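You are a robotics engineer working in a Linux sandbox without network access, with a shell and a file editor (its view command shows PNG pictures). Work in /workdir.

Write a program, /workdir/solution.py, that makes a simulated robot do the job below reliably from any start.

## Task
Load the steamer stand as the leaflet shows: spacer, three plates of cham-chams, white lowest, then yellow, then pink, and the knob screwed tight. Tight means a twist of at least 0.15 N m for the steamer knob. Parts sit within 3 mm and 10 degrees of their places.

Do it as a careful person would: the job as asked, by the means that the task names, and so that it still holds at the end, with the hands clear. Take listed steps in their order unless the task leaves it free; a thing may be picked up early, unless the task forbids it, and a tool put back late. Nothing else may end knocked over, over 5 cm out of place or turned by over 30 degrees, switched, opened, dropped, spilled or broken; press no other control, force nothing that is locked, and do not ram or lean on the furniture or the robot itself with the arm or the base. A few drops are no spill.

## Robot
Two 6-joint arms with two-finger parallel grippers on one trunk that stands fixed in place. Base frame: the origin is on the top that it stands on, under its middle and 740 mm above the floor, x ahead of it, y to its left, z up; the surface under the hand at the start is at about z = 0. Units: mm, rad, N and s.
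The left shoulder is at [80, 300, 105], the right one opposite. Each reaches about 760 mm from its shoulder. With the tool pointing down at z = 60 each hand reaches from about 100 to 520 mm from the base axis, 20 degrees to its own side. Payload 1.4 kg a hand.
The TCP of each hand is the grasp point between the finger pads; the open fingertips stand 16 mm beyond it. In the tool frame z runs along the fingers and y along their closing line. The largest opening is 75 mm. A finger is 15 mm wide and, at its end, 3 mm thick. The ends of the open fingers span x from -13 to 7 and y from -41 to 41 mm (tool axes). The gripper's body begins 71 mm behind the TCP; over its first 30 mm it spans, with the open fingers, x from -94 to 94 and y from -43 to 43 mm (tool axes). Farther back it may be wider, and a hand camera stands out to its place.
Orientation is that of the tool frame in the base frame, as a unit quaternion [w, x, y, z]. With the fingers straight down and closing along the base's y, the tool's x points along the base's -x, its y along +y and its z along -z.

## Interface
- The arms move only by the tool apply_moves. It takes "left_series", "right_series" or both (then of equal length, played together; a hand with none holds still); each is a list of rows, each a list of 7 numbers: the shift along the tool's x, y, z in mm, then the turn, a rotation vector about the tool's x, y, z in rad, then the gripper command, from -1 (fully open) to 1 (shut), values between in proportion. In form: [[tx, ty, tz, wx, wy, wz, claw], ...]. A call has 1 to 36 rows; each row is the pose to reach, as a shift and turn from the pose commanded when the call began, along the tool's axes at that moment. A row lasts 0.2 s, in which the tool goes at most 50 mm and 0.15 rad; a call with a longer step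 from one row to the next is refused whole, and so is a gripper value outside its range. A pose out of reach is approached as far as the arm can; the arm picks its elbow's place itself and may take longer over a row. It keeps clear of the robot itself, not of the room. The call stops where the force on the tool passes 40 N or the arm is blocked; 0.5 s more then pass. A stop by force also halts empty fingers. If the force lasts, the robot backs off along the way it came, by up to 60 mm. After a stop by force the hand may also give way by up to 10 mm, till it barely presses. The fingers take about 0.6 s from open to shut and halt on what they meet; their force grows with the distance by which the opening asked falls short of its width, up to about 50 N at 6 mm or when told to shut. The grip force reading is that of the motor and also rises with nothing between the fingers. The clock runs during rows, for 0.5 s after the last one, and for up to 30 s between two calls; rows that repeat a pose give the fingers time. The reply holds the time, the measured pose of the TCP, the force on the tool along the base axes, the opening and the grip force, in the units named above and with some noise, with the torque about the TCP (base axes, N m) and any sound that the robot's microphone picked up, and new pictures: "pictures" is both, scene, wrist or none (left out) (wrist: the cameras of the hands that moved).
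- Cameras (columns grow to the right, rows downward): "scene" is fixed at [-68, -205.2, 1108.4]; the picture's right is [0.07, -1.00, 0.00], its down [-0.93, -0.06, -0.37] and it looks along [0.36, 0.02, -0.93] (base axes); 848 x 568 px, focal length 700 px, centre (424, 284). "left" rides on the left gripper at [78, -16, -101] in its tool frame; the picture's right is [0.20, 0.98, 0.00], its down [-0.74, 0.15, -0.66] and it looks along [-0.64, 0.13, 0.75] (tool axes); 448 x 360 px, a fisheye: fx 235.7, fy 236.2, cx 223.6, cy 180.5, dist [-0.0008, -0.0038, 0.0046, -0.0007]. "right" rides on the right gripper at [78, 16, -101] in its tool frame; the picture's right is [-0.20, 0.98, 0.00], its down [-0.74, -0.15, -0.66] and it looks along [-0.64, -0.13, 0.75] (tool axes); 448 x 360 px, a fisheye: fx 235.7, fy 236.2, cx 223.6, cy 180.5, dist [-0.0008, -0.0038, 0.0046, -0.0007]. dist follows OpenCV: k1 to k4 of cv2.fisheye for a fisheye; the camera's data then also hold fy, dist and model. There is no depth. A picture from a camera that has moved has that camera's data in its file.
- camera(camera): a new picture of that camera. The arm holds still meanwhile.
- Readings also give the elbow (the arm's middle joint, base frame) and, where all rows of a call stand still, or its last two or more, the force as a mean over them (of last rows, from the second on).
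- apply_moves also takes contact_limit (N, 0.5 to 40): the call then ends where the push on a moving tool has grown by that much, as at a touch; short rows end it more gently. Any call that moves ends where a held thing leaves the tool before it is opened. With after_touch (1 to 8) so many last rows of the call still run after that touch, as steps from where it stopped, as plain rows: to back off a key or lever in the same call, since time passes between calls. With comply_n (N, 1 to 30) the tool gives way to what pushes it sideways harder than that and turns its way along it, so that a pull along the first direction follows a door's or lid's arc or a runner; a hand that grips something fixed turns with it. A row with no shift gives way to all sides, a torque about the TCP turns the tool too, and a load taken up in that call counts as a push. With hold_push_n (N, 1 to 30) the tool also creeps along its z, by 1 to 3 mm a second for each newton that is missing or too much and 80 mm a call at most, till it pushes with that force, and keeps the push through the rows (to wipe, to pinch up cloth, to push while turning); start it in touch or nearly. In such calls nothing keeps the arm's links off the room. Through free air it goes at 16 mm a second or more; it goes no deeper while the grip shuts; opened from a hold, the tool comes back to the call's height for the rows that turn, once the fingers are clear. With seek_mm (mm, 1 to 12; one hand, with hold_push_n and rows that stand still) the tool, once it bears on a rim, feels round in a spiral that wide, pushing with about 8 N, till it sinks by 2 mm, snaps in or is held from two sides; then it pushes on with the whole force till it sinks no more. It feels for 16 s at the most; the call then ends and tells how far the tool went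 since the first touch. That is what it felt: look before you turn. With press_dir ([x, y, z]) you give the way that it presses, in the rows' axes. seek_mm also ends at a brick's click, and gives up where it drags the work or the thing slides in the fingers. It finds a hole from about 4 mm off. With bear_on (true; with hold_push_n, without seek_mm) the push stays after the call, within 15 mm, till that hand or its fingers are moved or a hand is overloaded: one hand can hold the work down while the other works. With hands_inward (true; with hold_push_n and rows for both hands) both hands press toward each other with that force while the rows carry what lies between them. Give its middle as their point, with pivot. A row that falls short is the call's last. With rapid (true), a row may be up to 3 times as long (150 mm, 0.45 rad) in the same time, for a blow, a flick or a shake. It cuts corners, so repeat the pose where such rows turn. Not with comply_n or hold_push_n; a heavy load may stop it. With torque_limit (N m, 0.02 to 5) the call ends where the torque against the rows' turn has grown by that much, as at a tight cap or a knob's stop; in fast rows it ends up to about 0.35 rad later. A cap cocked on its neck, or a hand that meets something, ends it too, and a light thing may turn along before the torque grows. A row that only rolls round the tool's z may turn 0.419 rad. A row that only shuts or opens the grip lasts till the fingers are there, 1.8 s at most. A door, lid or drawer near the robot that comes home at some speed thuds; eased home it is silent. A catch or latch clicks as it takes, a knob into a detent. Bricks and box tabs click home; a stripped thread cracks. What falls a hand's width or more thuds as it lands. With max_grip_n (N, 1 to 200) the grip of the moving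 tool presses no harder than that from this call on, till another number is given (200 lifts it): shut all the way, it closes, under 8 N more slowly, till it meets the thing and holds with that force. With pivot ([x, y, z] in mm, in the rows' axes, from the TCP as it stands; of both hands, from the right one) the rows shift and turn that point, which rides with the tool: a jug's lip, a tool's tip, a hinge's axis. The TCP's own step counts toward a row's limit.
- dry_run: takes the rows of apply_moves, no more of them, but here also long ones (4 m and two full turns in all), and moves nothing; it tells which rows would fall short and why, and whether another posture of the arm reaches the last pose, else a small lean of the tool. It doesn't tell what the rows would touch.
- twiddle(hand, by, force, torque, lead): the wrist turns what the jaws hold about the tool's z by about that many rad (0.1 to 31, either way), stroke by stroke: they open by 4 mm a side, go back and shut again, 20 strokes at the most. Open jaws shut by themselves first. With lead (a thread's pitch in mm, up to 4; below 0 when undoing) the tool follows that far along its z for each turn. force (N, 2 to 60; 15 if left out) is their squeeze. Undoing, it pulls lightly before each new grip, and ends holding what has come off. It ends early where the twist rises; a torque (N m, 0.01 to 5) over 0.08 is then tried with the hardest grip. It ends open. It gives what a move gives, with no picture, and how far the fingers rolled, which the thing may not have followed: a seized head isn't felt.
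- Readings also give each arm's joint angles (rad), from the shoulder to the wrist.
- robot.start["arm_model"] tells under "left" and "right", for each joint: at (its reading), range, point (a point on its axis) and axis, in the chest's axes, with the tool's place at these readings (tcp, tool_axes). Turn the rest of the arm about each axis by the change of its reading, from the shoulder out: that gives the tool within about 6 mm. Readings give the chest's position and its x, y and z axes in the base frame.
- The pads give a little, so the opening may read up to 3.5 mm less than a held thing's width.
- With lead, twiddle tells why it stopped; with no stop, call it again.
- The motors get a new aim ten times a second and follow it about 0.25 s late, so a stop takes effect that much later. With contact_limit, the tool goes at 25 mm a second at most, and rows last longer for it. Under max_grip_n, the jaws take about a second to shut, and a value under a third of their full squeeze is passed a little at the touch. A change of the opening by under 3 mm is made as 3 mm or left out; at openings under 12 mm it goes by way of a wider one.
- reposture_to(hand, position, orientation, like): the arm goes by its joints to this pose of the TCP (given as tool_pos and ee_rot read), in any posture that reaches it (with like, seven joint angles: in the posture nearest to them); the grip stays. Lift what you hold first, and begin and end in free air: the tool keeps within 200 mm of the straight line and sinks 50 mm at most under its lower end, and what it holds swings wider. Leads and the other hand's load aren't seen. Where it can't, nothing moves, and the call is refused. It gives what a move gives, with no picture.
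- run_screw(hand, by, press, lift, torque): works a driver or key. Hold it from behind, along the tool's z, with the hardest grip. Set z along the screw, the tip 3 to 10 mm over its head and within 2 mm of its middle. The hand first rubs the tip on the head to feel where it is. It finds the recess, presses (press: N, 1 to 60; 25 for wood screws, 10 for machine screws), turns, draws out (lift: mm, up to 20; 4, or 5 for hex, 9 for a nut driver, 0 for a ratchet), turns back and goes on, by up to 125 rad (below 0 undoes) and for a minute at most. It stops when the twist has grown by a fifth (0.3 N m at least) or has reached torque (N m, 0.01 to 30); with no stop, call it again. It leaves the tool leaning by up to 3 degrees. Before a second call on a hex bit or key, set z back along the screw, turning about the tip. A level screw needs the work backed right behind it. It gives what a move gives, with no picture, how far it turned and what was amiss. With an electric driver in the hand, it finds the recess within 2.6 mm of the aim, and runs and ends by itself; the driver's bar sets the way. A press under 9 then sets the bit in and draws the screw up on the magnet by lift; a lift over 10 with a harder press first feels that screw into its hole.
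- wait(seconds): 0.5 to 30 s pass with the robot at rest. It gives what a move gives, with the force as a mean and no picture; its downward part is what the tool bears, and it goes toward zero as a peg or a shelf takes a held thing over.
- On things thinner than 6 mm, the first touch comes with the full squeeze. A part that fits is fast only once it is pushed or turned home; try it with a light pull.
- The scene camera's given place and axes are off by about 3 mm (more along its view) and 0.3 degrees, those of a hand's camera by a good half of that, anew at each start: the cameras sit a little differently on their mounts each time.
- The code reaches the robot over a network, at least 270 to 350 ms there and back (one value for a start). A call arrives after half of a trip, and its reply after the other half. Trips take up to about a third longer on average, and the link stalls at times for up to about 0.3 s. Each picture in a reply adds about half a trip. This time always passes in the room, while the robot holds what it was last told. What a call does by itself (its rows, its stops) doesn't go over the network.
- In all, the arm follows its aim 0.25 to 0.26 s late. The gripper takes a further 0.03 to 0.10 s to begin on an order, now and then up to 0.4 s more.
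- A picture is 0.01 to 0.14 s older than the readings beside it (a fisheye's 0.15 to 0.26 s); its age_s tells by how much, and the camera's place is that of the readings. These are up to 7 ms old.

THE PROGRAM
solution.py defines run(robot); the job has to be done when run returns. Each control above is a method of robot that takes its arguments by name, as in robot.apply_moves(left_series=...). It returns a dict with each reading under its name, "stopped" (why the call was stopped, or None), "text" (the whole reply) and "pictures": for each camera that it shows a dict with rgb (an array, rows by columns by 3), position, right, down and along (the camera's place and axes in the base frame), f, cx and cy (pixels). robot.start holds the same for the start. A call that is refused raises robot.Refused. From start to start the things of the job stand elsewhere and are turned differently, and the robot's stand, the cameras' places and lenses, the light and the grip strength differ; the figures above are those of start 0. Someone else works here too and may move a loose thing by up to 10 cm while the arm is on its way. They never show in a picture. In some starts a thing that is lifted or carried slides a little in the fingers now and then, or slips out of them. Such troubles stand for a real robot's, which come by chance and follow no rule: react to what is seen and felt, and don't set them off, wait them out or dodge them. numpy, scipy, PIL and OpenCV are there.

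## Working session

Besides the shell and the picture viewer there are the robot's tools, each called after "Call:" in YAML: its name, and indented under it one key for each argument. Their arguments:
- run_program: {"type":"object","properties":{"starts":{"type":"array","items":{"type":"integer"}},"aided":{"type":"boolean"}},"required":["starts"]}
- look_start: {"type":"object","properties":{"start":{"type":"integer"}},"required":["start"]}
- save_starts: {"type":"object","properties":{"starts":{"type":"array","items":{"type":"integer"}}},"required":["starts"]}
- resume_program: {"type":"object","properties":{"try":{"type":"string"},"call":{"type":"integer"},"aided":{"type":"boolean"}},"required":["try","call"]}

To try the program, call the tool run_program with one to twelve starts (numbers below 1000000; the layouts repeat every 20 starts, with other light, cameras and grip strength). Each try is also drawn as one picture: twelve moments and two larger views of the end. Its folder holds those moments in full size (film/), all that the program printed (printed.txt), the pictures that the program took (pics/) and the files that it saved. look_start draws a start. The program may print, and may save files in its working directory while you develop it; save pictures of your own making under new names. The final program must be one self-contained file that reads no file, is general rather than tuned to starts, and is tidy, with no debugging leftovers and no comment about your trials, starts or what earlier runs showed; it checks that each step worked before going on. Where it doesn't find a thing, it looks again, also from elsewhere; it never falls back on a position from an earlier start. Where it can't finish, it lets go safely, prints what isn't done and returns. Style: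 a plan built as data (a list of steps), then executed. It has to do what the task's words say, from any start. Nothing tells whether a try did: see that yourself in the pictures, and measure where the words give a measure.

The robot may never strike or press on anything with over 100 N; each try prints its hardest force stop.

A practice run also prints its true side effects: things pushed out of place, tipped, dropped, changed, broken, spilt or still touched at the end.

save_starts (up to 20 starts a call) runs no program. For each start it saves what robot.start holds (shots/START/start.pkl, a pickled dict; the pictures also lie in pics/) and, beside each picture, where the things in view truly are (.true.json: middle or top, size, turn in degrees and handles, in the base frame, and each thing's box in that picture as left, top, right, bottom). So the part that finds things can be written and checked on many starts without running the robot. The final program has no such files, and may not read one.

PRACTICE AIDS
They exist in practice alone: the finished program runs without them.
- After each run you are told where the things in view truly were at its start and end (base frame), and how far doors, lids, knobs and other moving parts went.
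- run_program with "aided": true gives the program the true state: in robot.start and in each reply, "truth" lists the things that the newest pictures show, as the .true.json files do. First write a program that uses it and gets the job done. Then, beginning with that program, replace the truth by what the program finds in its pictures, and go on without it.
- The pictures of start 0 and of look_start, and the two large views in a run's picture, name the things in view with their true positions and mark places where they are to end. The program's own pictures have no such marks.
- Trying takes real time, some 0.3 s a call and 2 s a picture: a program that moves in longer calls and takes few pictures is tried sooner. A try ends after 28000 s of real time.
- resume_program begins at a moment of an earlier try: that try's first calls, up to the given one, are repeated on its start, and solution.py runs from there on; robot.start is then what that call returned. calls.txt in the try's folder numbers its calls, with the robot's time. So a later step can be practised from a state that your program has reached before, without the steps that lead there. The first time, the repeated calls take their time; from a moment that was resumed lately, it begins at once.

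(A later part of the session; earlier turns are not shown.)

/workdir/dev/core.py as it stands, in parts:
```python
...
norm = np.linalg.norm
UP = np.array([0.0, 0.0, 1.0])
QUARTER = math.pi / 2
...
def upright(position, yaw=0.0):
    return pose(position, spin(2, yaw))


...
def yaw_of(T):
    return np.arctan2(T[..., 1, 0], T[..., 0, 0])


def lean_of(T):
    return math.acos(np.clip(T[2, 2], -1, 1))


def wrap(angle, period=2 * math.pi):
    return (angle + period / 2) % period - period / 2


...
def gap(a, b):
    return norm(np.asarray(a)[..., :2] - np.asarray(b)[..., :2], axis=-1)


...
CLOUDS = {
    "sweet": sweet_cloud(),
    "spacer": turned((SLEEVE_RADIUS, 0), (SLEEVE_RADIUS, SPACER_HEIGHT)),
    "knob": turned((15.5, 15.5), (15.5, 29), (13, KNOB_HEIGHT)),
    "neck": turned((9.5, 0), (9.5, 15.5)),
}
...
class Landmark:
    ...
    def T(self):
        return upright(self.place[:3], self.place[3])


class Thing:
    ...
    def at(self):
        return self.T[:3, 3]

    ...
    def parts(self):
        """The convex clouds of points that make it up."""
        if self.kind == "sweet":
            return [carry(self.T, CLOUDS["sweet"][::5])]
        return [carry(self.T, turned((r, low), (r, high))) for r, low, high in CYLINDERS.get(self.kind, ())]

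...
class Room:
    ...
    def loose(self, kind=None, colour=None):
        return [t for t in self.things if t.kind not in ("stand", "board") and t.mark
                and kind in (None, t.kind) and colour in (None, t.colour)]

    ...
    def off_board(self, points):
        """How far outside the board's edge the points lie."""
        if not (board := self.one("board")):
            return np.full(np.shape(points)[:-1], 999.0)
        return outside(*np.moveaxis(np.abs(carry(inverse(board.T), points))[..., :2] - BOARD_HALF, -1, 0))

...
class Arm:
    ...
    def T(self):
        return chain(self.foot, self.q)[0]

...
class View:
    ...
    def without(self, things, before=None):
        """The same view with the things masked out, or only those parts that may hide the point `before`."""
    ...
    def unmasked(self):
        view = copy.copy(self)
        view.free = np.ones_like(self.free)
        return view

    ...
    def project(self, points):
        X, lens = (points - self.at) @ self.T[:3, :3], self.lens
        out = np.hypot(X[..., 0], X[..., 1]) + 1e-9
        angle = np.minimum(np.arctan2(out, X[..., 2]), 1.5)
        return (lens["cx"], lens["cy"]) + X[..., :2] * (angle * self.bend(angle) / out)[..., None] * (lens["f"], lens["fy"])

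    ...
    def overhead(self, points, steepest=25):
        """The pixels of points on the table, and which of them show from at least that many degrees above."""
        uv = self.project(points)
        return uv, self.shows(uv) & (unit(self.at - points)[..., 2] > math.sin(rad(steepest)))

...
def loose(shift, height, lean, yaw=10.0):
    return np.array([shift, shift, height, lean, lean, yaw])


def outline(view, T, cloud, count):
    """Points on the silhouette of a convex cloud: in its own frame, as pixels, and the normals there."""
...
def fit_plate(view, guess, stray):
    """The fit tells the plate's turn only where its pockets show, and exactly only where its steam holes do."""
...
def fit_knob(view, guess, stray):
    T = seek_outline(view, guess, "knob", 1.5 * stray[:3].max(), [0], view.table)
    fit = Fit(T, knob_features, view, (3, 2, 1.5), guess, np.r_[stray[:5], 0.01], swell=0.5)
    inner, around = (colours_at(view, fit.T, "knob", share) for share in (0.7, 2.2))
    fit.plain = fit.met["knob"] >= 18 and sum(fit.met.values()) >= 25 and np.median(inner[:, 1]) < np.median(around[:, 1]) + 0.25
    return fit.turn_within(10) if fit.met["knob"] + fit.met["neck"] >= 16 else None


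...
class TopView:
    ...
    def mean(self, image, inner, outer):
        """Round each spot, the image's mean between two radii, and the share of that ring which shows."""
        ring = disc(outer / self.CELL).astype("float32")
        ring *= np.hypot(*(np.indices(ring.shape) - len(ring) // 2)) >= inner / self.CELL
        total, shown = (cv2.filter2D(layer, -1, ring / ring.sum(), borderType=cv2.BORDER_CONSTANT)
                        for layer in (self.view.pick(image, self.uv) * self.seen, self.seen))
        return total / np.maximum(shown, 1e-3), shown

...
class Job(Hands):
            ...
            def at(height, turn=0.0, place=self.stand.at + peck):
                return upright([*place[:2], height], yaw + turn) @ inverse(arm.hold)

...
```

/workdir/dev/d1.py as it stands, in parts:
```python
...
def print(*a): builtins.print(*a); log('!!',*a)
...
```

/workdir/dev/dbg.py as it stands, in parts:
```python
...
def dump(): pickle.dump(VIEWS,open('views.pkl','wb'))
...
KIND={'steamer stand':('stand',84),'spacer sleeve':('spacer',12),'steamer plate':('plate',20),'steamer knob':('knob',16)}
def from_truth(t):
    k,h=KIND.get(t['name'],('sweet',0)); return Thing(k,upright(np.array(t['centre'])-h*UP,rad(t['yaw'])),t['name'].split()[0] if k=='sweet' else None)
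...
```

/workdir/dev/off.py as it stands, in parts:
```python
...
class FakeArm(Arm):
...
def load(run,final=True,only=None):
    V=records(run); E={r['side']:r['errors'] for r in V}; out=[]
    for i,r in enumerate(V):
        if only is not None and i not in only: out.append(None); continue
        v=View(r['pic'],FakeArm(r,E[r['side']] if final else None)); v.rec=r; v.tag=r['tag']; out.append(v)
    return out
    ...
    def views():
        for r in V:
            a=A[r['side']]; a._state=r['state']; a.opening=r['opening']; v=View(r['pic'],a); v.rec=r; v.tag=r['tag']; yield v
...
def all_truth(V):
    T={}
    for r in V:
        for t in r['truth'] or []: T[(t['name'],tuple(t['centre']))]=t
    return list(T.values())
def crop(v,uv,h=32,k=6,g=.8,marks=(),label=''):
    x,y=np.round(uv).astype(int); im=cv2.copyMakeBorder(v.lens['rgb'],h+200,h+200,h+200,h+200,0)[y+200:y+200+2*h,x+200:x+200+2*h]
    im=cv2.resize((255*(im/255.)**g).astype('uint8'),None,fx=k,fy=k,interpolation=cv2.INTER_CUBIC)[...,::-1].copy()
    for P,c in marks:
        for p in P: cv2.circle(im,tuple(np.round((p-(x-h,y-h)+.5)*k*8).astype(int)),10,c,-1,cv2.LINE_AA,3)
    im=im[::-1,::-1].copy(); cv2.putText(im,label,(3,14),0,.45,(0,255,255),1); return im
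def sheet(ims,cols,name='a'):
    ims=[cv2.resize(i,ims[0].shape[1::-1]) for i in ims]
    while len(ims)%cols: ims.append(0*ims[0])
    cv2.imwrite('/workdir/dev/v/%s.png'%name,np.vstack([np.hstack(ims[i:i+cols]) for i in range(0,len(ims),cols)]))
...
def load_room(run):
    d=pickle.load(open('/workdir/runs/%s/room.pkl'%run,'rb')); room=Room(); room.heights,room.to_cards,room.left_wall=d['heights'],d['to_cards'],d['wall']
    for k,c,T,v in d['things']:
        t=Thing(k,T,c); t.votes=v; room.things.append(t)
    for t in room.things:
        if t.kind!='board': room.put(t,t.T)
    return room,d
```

```bash
cd /workdir; ls runs/ | tail -30; ls runs/022_start25; sed -n 725,845p runs/022_start25/calls.txt | cut -c1-200 | head -60; tail -32 runs/022_start25/log.txt | cut -c1-220
```

```text
006_start6
007_start5
008_start5
009_start5
010_start5
011_start5
012_start5
013_start5
014_start5
015_start5
016_start5
017_start5
018_start0
018_start16
018_start7
018_start9
019_start20
019_start27
019_start29
019_start36
020_start21
020_start22
020_start23
020_start24
020_start25
020_start26
020_start28
020_start30
021_start25
022_start25
calls.txt
film
film.png
log.txt
pics
printed.txt
solution.py
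state0.pkl
state1.pkl
state10.pkl
state11.pkl
state2.pkl
state3.pkl
state4.pkl
state5.pkl
state6.pkl
state7.pkl
state8.pkl
state9.pkl
views.pkl
725 1561.1 s apply_moves
726 1562.2 s apply_moves
727 1563.8 s apply_moves
728 1565.5 s apply_moves
729 1567.2 s apply_moves
730 1568.2 s apply_moves
731 1576.3 s apply_moves
732 1577.4 s apply_moves
733 1579.0 s apply_moves
734 1581.1 s apply_moves
735 1582.2 s apply_moves
736 1583.2 s apply_moves
737 1584.3 s apply_moves
738 1585.7 s apply_moves
739 1586.8 s apply_moves
740 1590.1 s apply_moves
741 1592.2 s apply_moves
742 1596.0 s apply_moves
743 1597.0 s apply_moves
744 1602.4 s apply_moves
745 1603.5 s apply_moves
746 1606.6 s apply_moves
747 1607.7 s apply_moves
748 1609.7 s apply_moves
749 1610.7 s apply_moves
750 1611.8 s apply_moves
751 1612.9 s apply_moves
752 1613.9 s apply_moves
753 1616.4 s apply_moves
754 1618.0 s apply_moves
755 1621.3 s apply_moves
756 1622.3 s apply_moves
757 1623.4 s apply_moves
758 1625.2 s apply_moves
759 1633.9 s apply_moves
760 1635.8 s apply_moves
761 1636.9 s apply_moves
762 1643.1 s apply_moves
763 1644.1 s apply_moves
764 1645.3 s apply_moves
765 1647.2 s apply_moves
766 1652.0 s apply_moves
767 1653.0 s reposture_to
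768 1654.7 s apply_moves
769 1655.7 s apply_moves
770 1658.8 s apply_moves
771 1659.9 s apply_moves
772 1661.0 s apply_moves
773 1663.0 s apply_moves
774 1672.5 s apply_moves
775 1674.1 s apply_moves
776 1675.2 s apply_moves
777 1681.3 s apply_moves
778 1682.3 s apply_moves
779 1683.5 s apply_moves
780 1685.3 s apply_moves
781 1692.2 s apply_moves
782 1693.3 s reposture_to
783 1695.0 s apply_moves
784 1696.0 s apply_moves
   v119 in hand [-0.1 -0.1 -0.7  0.2  1.1  1.3] 23.7 est [ 203. -207.   57.] TRUE [356.  22. 129.] y88 t0
   down [-0.7  0.  -0.8]
   v120 put [ 209.  -208.8   10. ] [  0.  -5. -15. -20.] TRUE [356.  22. 129.] y88 t0
[675 v121 t1465] take left pink cham-cham at [ 209. -209.   10.] [  0.  -5. -15. -20.] h-29 t24 b0 -> [313.  70. 128.] h39 t24 b0 w24 cost 0.4
   down [ 0.1  0.3 -3. ]
!! lay the pink cham-chams in it: the left hand was held up
!! lay the pink cham-chams in it: the left arm was held up on its way
   v122 in hand [ 0.3  0.2 -0.3  2.5 -0.7 -1.5] 23.5 est [ 208. -180.   55.] TRUE [356.  22. 129.] y88 t0
   down [ 0.8 -0.3 -0.1]
   v123 put [ 206.8 -182.5   10. ] [  0.  -8. -15. -18.] TRUE [356.  22. 129.] y88 t0
[709 v125 t1524] take left pink cham-cham at [ 207. -183.   10.] [  0. -16. -15. -38.] h28 t24 b0 -> [313.  70. 128.] h39 t24 b0 w24 cost 0.4
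   down [ 0.3 -0.3  0.8]
   opening 23.7 7.0
   v126 in hand [0. 0. 0. 0. 0. 0.] 23.7 est [314.  68. 175.] TRUE [356.  22. 129.] y88 t0
   down [ 0.2 -0.1  1.6]
   pocket 0 [ 2.1 -0.5 -0.2] y-2 t0
   pocket 2 [ 0.1 -0.6  0.8] y1 t0
   pocket 3 [2.  1.5 0.8] y-2 t0
== 9 [730 v128 t1568] screw the knob tight
[730 v128 t1568] take left knob at [477. 131.   0.]  h-83 t50 b0 -> [359.  68. 150.] h19 t50 b0 w32 cost 1.4
   down [-0.   1.3  1.6]
   opening 30.9 26.9
[745 v131 t1603] stack [359.1  67.6   0.2] y-3 TRUE [359.  68. 115.] y87 t0
   v131 in hand [ 2.  -1.8  2.3 -1.9 -1.8  2. ] 30.9 est [358.  67. 185.] 
   height 163.8 yaw 87
   [766] stopped in row 15 (left hand): the torque grew by the amount asked; the commanded pose is now the measured one
   [781] stopped in row 24 (left hand): the torque grew by the amount asked; the commanded pose is now the measured one
   [807] stopped in row 23 (left hand): the torque grew by the amount asked; the commanded pose is now the measured one
   [830] stopped in row 14 (left hand): the torque grew by the amount asked; the commanded pose is now the measured one
   [837] stopped in row 15 (left hand): the torque grew by the amount asked; the commanded pose is now the measured one
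== 10 [841 v145 t1858] take the hands away
== end [842 v145 t1861] cpu 56
```

```bash
cd /workdir/dev; cat off.py vm.py build.py; ls; cat x5.py
```

```text
# offline helpers: rebuild views from a views.pkl
exec(open('/workdir/dev/core.py').read()); exec(open('/workdir/dev/dbg.py').read())
class FakeArm(Arm):
    def __init__(s,r,errors=None):
        s.side=r['side']; s.errors=(r['errors'] if errors is None else errors).copy(); s.told_eye=r['told_eye']; s.opening=r['opening']; s._state=r['state']; s.held=None; s.first_motors=r.get('first')
    @property
    def state(s): return s._state
def records(run): return pickle.load(open('/workdir/runs/%s/views.pkl'%run,'rb'))
def load(run,final=True,only=None):
    V=records(run); E={r['side']:r['errors'] for r in V}; out=[]
    for i,r in enumerate(V):
        if only is not None and i not in only: out.append(None); continue
        v=View(r['pic'],FakeArm(r,E[r['side']] if final else None)); v.rec=r; v.tag=r['tag']; out.append(v)
    return out
def replay(run):
    V=records(run); room=Room(); A={}
    for r in V:
        if r['side'] not in A: A[r['side']]=FakeArm(r,USUAL)
    room.arms=list(A.values()); eyes=Eyes(room)
    def views():
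        for r in V:
            a=A[r['side']]; a._state=r['state']; a.opening=r['opening']; v=View(r['pic'],a); v.rec=r; v.tag=r['tag']; yield v
    return room,eyes,views()
def all_truth(V):
    T={}
    for r in V:
        for t in r['truth'] or []: T[(t['name'],tuple(t['centre']))]=t
    return list(T.values())
def crop(v,uv,h=32,k=6,g=.8,marks=(),label=''):
    x,y=np.round(uv).astype(int); im=cv2.copyMakeBorder(v.lens['rgb'],h+200,h+200,h+200,h+200,0)[y+200:y+200+2*h,x+200:x+200+2*h]
    im=cv2.resize((255*(im/255.)**g).astype('uint8'),None,fx=k,fy=k,interpolation=cv2.INTER_CUBIC)[...,::-1].copy()
    for P,c in marks:
        for p in P: cv2.circle(im,tuple(np.round((p-(x-h,y-h)+.5)*k*8).astype(int)),10,c,-1,cv2.LINE_AA,3)
    im=im[::-1,::-1].copy(); cv2.putText(im,label,(3,14),0,.45,(0,255,255),1); return im
def sheet(ims,cols,name='a'):
    ims=[cv2.resize(i,ims[0].shape[1::-1]) for i in ims]
    while len(ims)%cols: ims.append(0*ims[0])
    cv2.imwrite('/workdir/dev/v/%s.png'%name,np.vstack([np.hstack(ims[i:i+cols]) for i in range(0,len(ims),cols)]))
import sys
def compare(room,AT):
    out=[]
    for t in room.things:
        if t.kind=='board': out.append('board %s %.0f'%(t.at[:2].round(),np.degrees(yaw_of(t.T)))); continue
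        m=[x for x in AT if (x['name'] in KIND or 'cham' in x['name']) and from_truth(x).kind==t.kind and from_truth(x).colour==t.colour and gap(x['centre'],t.at)<25]
        if not m: out.append('%s@%s?'%(t,t.at[:2].round())); continue
        x=from_truth(m[0]); d=t.at-x.at; tilt=m[0].get('tilt',0); dy=np.degrees(wrap(yaw_of(t.T)-yaw_of(x.T),math.pi if t.kind=='sweet' else QUARTER))*(t.kind not in('knob','stand'))
        if norm(d)>2.5 or abs(dy)>4 or t.kind=='sweet' and (tilt%180 or t.askew or t.roll or not t.roll_is_sure):
            out.append('%s d%s y%.0f'%(t,d.round(),dy)+(' tilt%d %s'%(tilt,'askew' if t.askew else (t.votes-t.votes.max()).round()) if t.kind=='sweet' else ''))
    return out
def load_room(run):
    d=pickle.load(open('/workdir/runs/%s/room.pkl'%run,'rb')); room=Room(); room.heights,room.to_cards,room.left_wall=d['heights'],d['to_cards'],d['wall']
    for k,c,T,v in d['things']:
        t=Thing(k,T,c); t.votes=v; room.things.append(t)
    for t in room.things:
        if t.kind!='board': room.put(t,t.T)
    return room,d
import pickle,sys,numpy as np,cv2
# usage: vm.py run idx,idx,... cols scale gamma [crop x0,y0,x1,y1]
V=pickle.load(open(sys.argv[1]+'/views.pkl','rb'))
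sel=sys.argv[2].split(',')
idx=[int(s) for s in sel] if sel[0].isdigit() else [i for i,v in enumerate(V) if any(v['tag'].startswith(s) for s in sel)]
cols=int(sys.argv[3]); k=float(sys.argv[4]); g=float(sys.argv[5]) if len(sys.argv)>5 else 1
ims=[]
for i in idx[:24]:
    im=V[i]['pic']['rgb']
    if len(sys.argv)>6: x0,y0,x1,y1=map(int,sys.argv[6].split(',')); im=im[y0:y1,x0:x1]
    im=(255*(im/255.)**g).astype('uint8'); im=cv2.resize(im,None,fx=k,fy=k,interpolation=cv2.INTER_CUBIC)[...,::-1].copy()
    cv2.putText(im,'%d %s'%(i,V[i]['tag']),(4,14),0,.5,(0,255,255),1); ims.append(im)
while len(ims)%cols: ims.append(0*ims[0])
cv2.imwrite('/workdir/dev/v/a.png',np.vstack([np.hstack(ims[i:i+cols]) for i in range(0,len(ims),cols)]))
import glob,sys
src=''.join(open(f).read() for f in sorted(glob.glob('/workdir/dev/src/*.py')))
open('/workdir/dev/core.py','w').write(src)
open('/workdir/solution.py','w').write(src+''.join('\n'+(open('/workdir/dev/'+f).read() if f.endswith('.py') else f+'\n') for f in sys.argv[1:]))
__pycache__
a_kin_old.py
base0.py
base1.py
base2.py
build.py
cal11.pkl
cal5.pkl
cal6.pkl
core.py
d1.py
dbg.py
e1.py
e2.py
e3.py
e4.py
e5.py
fake.py
geo.py
kin.py
log.txt
mont.py
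off.py
s1.py
src
src_bak1
src_bak2
src_bak3
sv5.pkl
sv6.pkl
t1.py
t10.py
t11.py
t12.py
t13.py
t14.py
t15.py
t16.py
t17.py
t18.py
t19.py
t2.py
t20.py
t21.py
t22.py
t23.py
t24.py
t25.py
t26.py
t27.py
t28.py
t29.py
t3.py
t30.py
t31.py
t32.py
t33.py
t34.py
t35.py
t36.py
t37.py
t38.py
t39.py
t4.py
t40.py
t41.py
t42.py
t43.py
t5.py
t6.py
t7.py
t8.py
t9.py
v
vis0.py
vm.py
x0.py
x1.py
x2.py
x3.py
x4.py
x5.py
x6.py
def restore(robot,run,start,idx=-1):
    rec=pickle.load(open('/workdir/runs/%s/views.pkl'%run,'rb'))[idx]; S=pickle.load(open('/workdir/shots/%d/start.pkl'%start,'rb'))
    class Rb: pass
    r=Rb(); r.start=dict(S); r.start['truth']=[dict(name='steamer stand',centre=[359,69,84],yaw=-86)]
    s=X(r); s.robot=robot
    for a in (s.L,s.R): a.robot=robot; a.note(robot.start); a.aim=a.read; a.swing=a.motors[0]
    s.L.errors=rec['errors'].copy(); s.room.things=[]
    for k,c,T,f in rec['things']: t=Thing(k,T,c); t.fitted=f; s.room.things.append(t)
    s.stand=s.room.one('stand'); return s
def stroke(a,axis,tilt,h0,h1,z,**kw):
    n=int(abs(h1-h0)/.11)+2
    return a.send(a.reach(pose([*axis[:2],z],hand_axes(h0+(h1-h0)*eased(n),tilt))),**kw)
KP=np.array([80,80,80,10,10,10.])
def pressed(a,T,F):
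    q=a.reach(T); tool,p,ax=chain(a.foot,q)
    return q-(np.cross(ax,(tool[...,None,:3,3]-p)/1000)[...,2]*np.asarray(F)[...,None])/KP
def run(robot):
  s=restore(robot,'009_start5',5); L=s.L; room=s.room
  def sync():
    r=robot.reposture_to(hand='left',position=L.reply['left_tool_pos'],orientation=L.reply['left_ee_rot']); L.aim=L.read; L.note(r)
  def tell(tag,T): say(L,tag,T); print('     M',L.reply['left_ft_torque'],L.reply['stopped'])
  try:
    L.grip(46,200,2); sync()
    ax=s.stand.at; b=bearing(L,ax); H=rad(50); tilt=rad(30); at=lambda z,h:pose([*ax[:2],z],hand_axes(b+h,tilt)); z=184; stops=0; F=20
    for i in range(6):
        h=wrap(yaw_of(L.T)+math.pi-b); stroke(L,ax,tilt,b+h,b+H,z); L.settle(at(z,H),1,2); L.grip(0,50,3)
        L.send(pressed(L,np.array([at(z,H)]*7),F*np.minimum(np.arange(1,8)/5,1))); tell('pressed',at(z,H))
        n=24; ok=L.send(pressed(L,np.array([at(z,h) for h in H-2*H*eased(n)]),F),torque_limit=.35); tell('stroke%d'%i,at(z,-H))
        if ok: L.send(pressed(L,np.array([at(z,-H)]*4),F*np.array([.75,.5,.25,0])))
        else: stops+=1; L.note(robot.wait(seconds=1)); tell('after',at(z,-H))
        L.grip(46,200,2)
        if not ok: sync()
        keep(L.look(),'open'); print(truth(L,'knob'),truth(L,'plate')[:1])
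        if stops==2: break
  finally: dump()
```

```bash
cd /workdir; python3 dev/vm.py runs/022_start25 131,132,133,137,141,144 3 1.2 0.8 && cat > dev/t44.py <<'E'
exec(open('/workdir/dev/off.py').read())
V=load('022_start25',False,range(128,145))
for i in range(129,145):
    v=V[i]; r=v.rec; P=max([t for t in r['things'] if t[0]=='plate'],key=lambda t:t[2][2,3]); K=[t for t in r['things'] if t[0]=='knob'][0]
    tr=[(t['name'][8:],t['centre'],t['yaw']) for t in r['truth'] if 'knob' in t['name'] or 'plate' in t['name'] and t['centre'][2]>120]
    f=fit_plate(v,P[2],loose(7,7,.05))
    k=fit_knob(v.unmasked(),upright([*P[2][:2,3],159]),loose(2,3,.03)) if i>131 else None
    print(i,'h%.0f'%np.degrees(yaw_of(v.tool)),f and (f.at.round(1),round(np.degrees(wrap(yaw_of(f.T),QUARTER)),1),f.met,round(f.spread[5,5]**.5,2)),k and (k.at.round(1),k.met),tr)
E
python3 dev/t44.py
```

```text
129 h97 (array([359. ,  67.2, 116. ]), np.float64(-4.9), {'rim': 93}, np.float64(0.08)) None [('plate', [359.0, 68.0, 135.0], 87.0)]
130 h-173 (array([359.5,  67.7, 115.5]), np.float64(-4.9), {'rim': 88}, np.float64(0.08)) None [('plate', [359.0, 68.0, 135.0], 87.0)]
131 h162 (array([359.2,  67.8, 115.4]), np.float64(-0.5), {'rim': 70}, np.float64(0.08)) None [('plate', [359.0, 68.0, 135.0], 87.0)]
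132 h109 (array([359.4,  67.9, 114.9]), np.float64(-1.5), {'rim': 76}, np.float64(0.08)) None [('plate', [359.0, 68.0, 135.0], 88.0)]
133 h173 (array([358.7,  67.3, 115.1]), np.float64(-2.4), {'rim': 81}, np.float64(0.08)) (array([359. ,  64.4, 155.3]), {'knob': 10, 'neck': 7}) [('plate', [359.0, 68.0, 135.0], 89.0)]
134 h109 (array([359.2,  68.1, 114.9]), np.float64(-0.5), {'rim': 74}, np.float64(0.08)) (array([358.7,  68.3, 154.9]), {'knob': 17, 'neck': 11}) [('plate', [359.0, 69.0, 135.0], 89.0)]
135 h114 (array([359.8,  65.5, 114.8]), np.float64(0.2), {'rim': 76}, np.float64(0.08)) (array([355.5,  66.7, 157.3]), {'knob': 15, 'neck': 5}) [('plate', [360.0, 67.0, 135.0], 92.0)]
136 h110 (array([359.8,  66.3, 115.2]), np.float64(2.1), {'rim': 78}, np.float64(0.08)) (array([355.8,  65. , 155.9]), {'knob': 14, 'neck': 6}) [('plate', [360.0, 67.0, 135.0], 92.0)]
137 h110 (array([359.8,  66.5, 115.4]), np.float64(2.6), {'rim': 81}, np.float64(0.08)) (array([354.5,  64.8, 156. ]), {'knob': 13, 'neck': 7}) [('plate', [360.0, 67.0, 135.0], 93.0)]
138 h110 (array([359.4,  66.5, 115. ]), np.float64(3.2), {'rim': 77}, np.float64(0.08)) (array([355.8,  63.8, 156.9]), {'knob': 22, 'neck': 3}) [('plate', [359.0, 67.0, 135.0], 93.0)]
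139 h119 (array([354.1,  65.5, 118.1]), np.float64(2.0), {'rim': 47}, np.float64(0.08)) (array([355.4,  65.8, 156.8]), {'knob': 15, 'neck': 7}) [('plate', [360.0, 65.0, 135.0], 95.0)]
140 h110 (array([360.3,  64.9, 115.2]), np.float64(5.3), {'rim': 83}, np.float64(0.08)) (array([354.8,  64.8, 156.4]), {'knob': 18, 'neck': 3}) [('plate', [360.0, 65.0, 135.0], 96.0)]
141 h110 (array([360.3,  65.2, 115.1]), np.float64(5.5), {'rim': 83}, np.float64(0.08)) None [('plate', [360.0, 65.0, 135.0], 96.0)]
142 h111 (array([360.4,  65.3, 115. ]), np.float64(6.5), {'rim': 80}, np.float64(0.08)) (array([354.6,  66.1, 156.1]), {'knob': 16, 'neck': 6}) [('plate', [360.0, 66.0, 135.0], 96.0)]
143 h-172 (array([359.3,  64.2, 114.9]), np.float64(7.5), {'rim': 79}, np.float64(0.08)) (array([358.8,  64.6, 155.8]), {'knob': 15, 'neck': 12}) [('plate', [360.0, 66.0, 135.0], 96.0)]
144 h179 (array([359.6,  64.6, 114.9]), np.float64(4.6), {'rim': 82}, np.float64(0.08)) (array([358.5,  65. , 155.8]), {'knob': 15, 'neck': 12}) [('plate', [360.0, 66.0, 135.0], 96.0)]
```

View /workdir/dev/v/a.png

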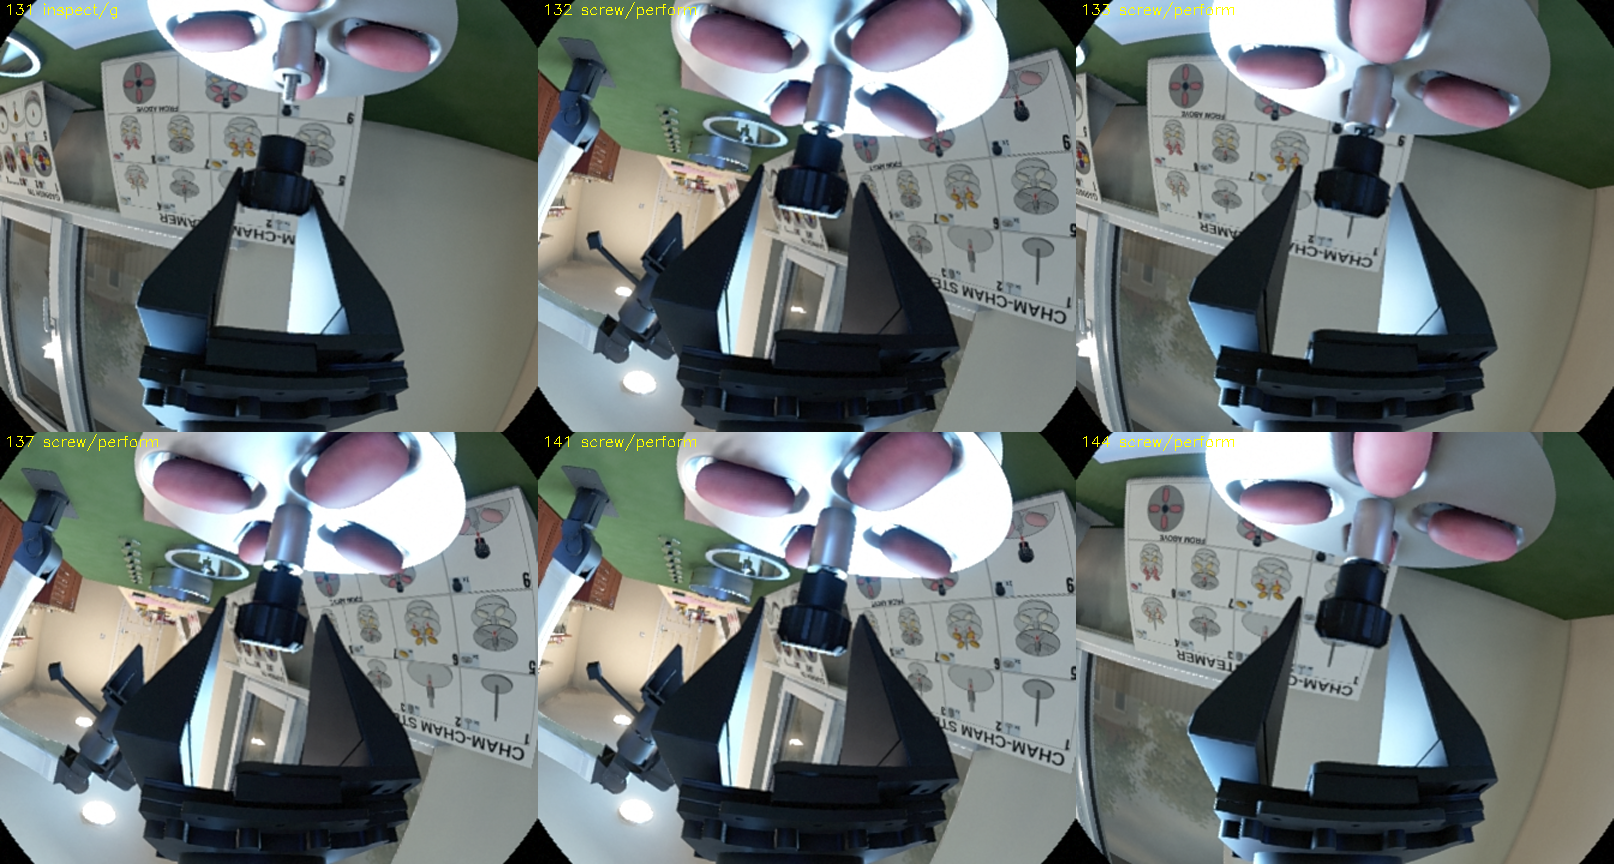

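```bash
cd /workdir; cat > dev/t45.py <<'E'
exec(open('/workdir/dev/off.py').read())
V=load('022_start25',False,range(126,145)); ims=[]
for i,c in ((128,(477,131,0)),(131,None),(133,(359,67.6,160.6)),(144,(359.8,65.3,158))):
    v=V[i]; T=upright(c) if c else v.tool@v.rec['held'][2]
    f=fit_knob(v.unmasked(),T,loose(1,2,.04)); print(i,T[:3,3].round(1),f and (f.at.round(1),f.met,round(np.degrees(lean_of(f.T)),1)))
    m=[(outline(v,T,CLOUDS[p],40)[1],(0,0,255)) for p in('knob','neck')]+([(outline(v,f.T,CLOUDS[p],40)[1],(0,255,0)) for p in('knob','neck')] if f else [])
    ims.append(crop(v,v.project(T[:3,3]+14*UP),50,5,.55,m,str(i)))
sheet(ims,4)
E
python3 dev/t45.py
```

```text
128 [477. 131.   0.] (array([477.1, 131.1,   0.3]), {'knob': 22, 'neck': 9}, np.float64(0.6))
131 [357.8  68.3 188.2] (array([357.6,  66.6, 185.2]), {'knob': 17, 'neck': 4}, np.float64(3.0))
133 [359.   67.6 160.6] (array([358.7,  65.3, 158.8]), {'knob': 14, 'neck': 5}, np.float64(2.6))
144 [359.8  65.3 158. ] (array([359.9,  63.9, 156.1]), {'knob': 15, 'neck': 6}, np.float64(2.5))
```

View /workdir/dev/v/a.png

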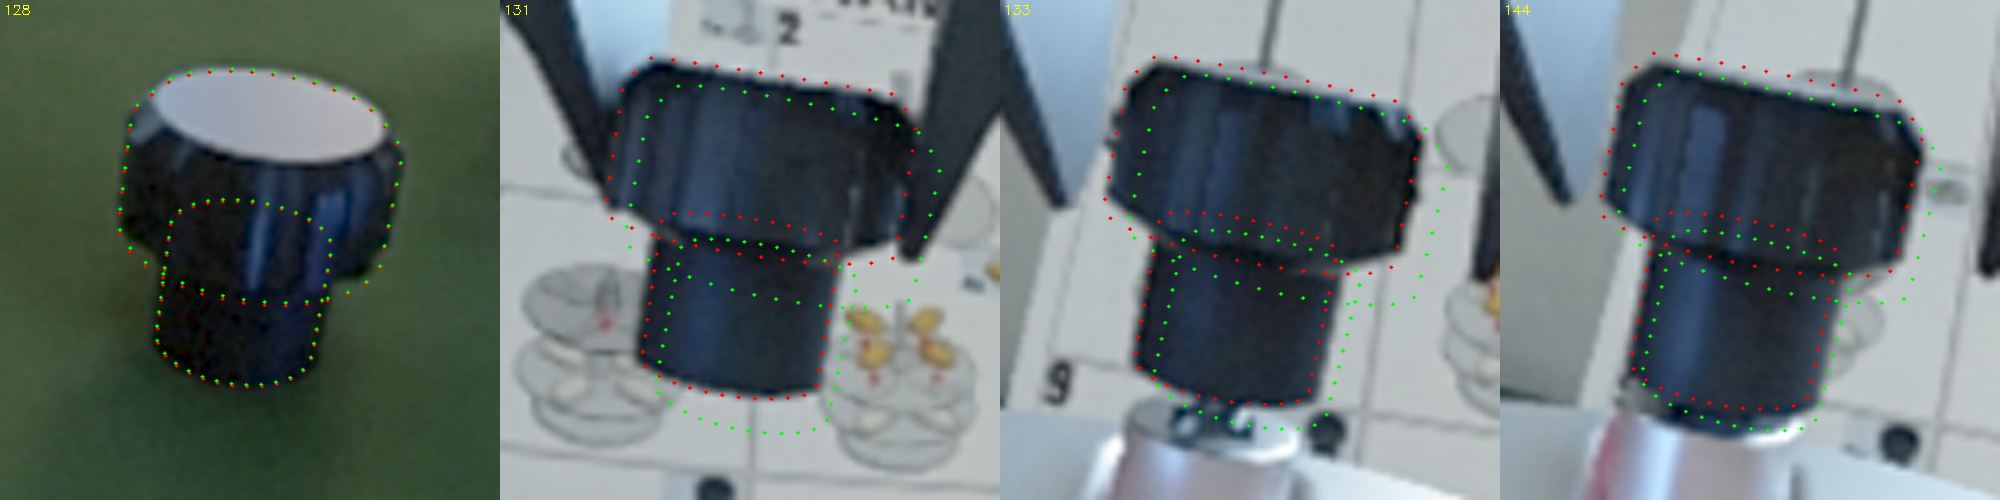

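```bash
cd /workdir; python3 - <<'E'
import pickle
V=pickle.load(open('runs/022_start25/views.pkl','rb'))
print([(i,v['tag'][:12]) for i,v in enumerate(V) if 'fill' in v['tag'][:4] or (v['tag'].startswith('inspect') and v['held'][0]=='sweet' and v['things'] and True)])
E
python3 dev/vm.py runs/022_start25 49,50,53,54,63,64,74,75,95,96,104,105 4 1.35 1.0 60,0,390,250
```

```text
[(34, 'inspect/g'), (37, 'inspect/g'), (40, 'inspect/g'), (49, 'inspect/g'), (50, 'fill/perform'), (53, 'inspect/g'), (54, 'fill/perform'), (56, 'inspect/g'), (57, 'fill/perform'), (59, 'inspect/g'), (63, 'inspect/g'), (64, 'fill/perform'), (74, 'inspect/g'), (75, 'fill/perform'), (78, 'inspect/g'), (79, 'fill/perform'), (82, 'inspect/g'), (87, 'inspect/g'), (88, 'fill/perform'), (90, 'inspect/g'), (95, 'inspect/g'), (96, 'fill/perform'), (104, 'inspect/g'), (105, 'fill/perform'), (107, 'inspect/g'), (108, 'fill/perform'), (110, 'inspect/g'), (111, 'fill/perform'), (113, 'inspect/g'), (119, 'inspect/g'), (122, 'inspect/g'), (126, 'inspect/g'), (127, 'fill/perform')]
```

View /workdir/dev/v/a.png

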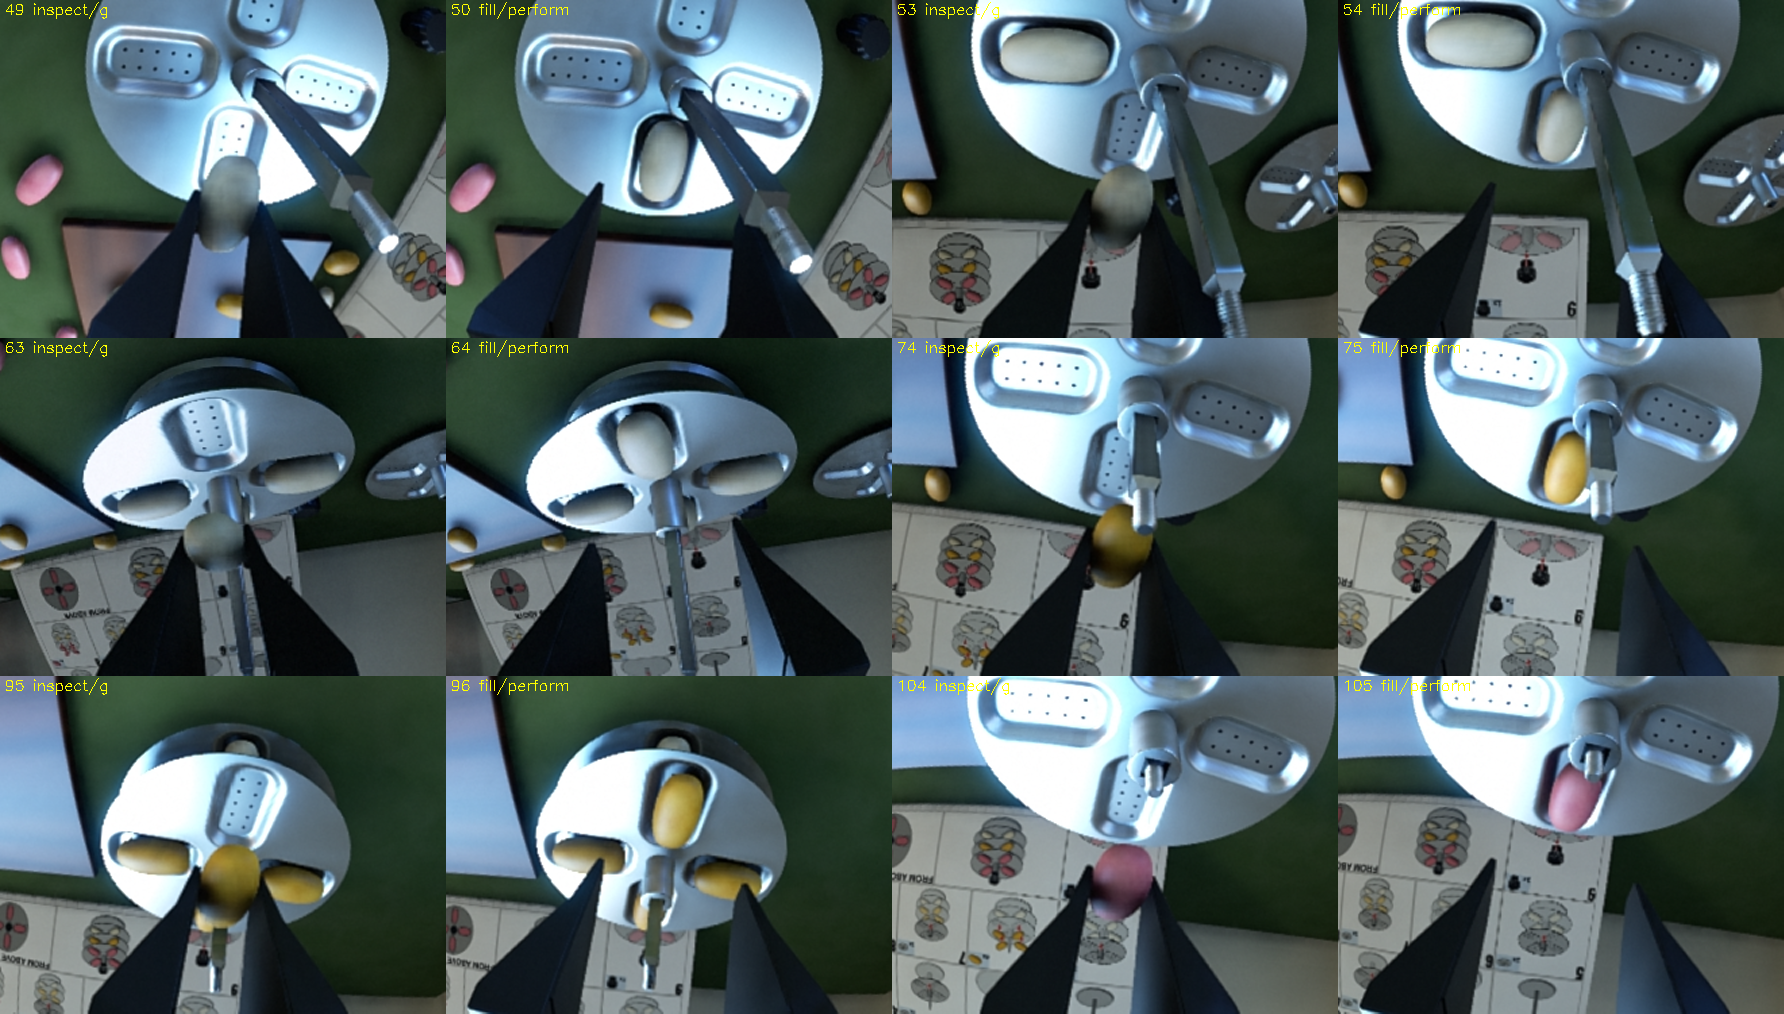

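```bash
cd /workdir; cat > dev/t46.py <<'E'
# build a test set of cham sightings with truth
exec(open('/workdir/dev/off.py').read())
RUNS=['019_start20','019_start27','019_start29','019_start36']+['020_start%d'%k for k in (21,22,23,24,26,28,30)]
S=[]
for run in RUNS:
    V=load(run); AT=all_truth([v.rec for v in V]); room,_=load_room(run)
    TH=[(t,from_truth(t)) for t in AT if t['name'] in KIND or 'cham' in t['name']]
    for i,v in enumerate(V):
        for t,x in TH:
            if x.kind!='sweet' or norm(v.at-x.at)>300: continue
            others=[y for _,y in TH if gap(y.at,x.at)>10]
            c=v.without(others,x.at); uv,sh=c.overhead(x.parts()[0],18)
            if sh.mean()<.7: continue
            off=float(room.off_board(x.at))
            S.append((run,i,t,off,[(y.kind,y.T) for y in others]))
pickle.dump(S,open('/workdir/dev/chamset.pkl','wb'))
import collections
print(len(S),collections.Counter((s[2]['name'].split()[0],'board' if s[3]<-4 else 'edge' if s[3]<29 else 'table',int(s[2].get('tilt',0))) for s in S))
E
python3 dev/t46.py
```

```text
549 Counter({('white', 'table', 0): 83, ('yellow', 'table', 0): 82, ('pink', 'board', 0): 64, ('pink', 'table', 0): 63, ('yellow', 'board', 0): 54, ('yellow', 'edge', 0): 41, ('white', 'edge', 0): 39, ('white', 'board', 0): 35, ('pink', 'edge', 0): 21, ('pink', 'edge', 29): 9, ('white', 'table', 180): 8, ('white', 'edge', 47): 8, ('pink', 'edge', 47): 8, ('pink', 'edge', 15): 6, ('white', 'edge', 14): 5, ('pink', 'edge', 34): 5, ('white', 'edge', 25): 5, ('yellow', 'table', 180): 4, ('white', 'edge', 17): 3, ('pink', 'table', 180): 3, ('yellow', 'edge', 15): 2, ('white', 'edge', 9): 1})
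```

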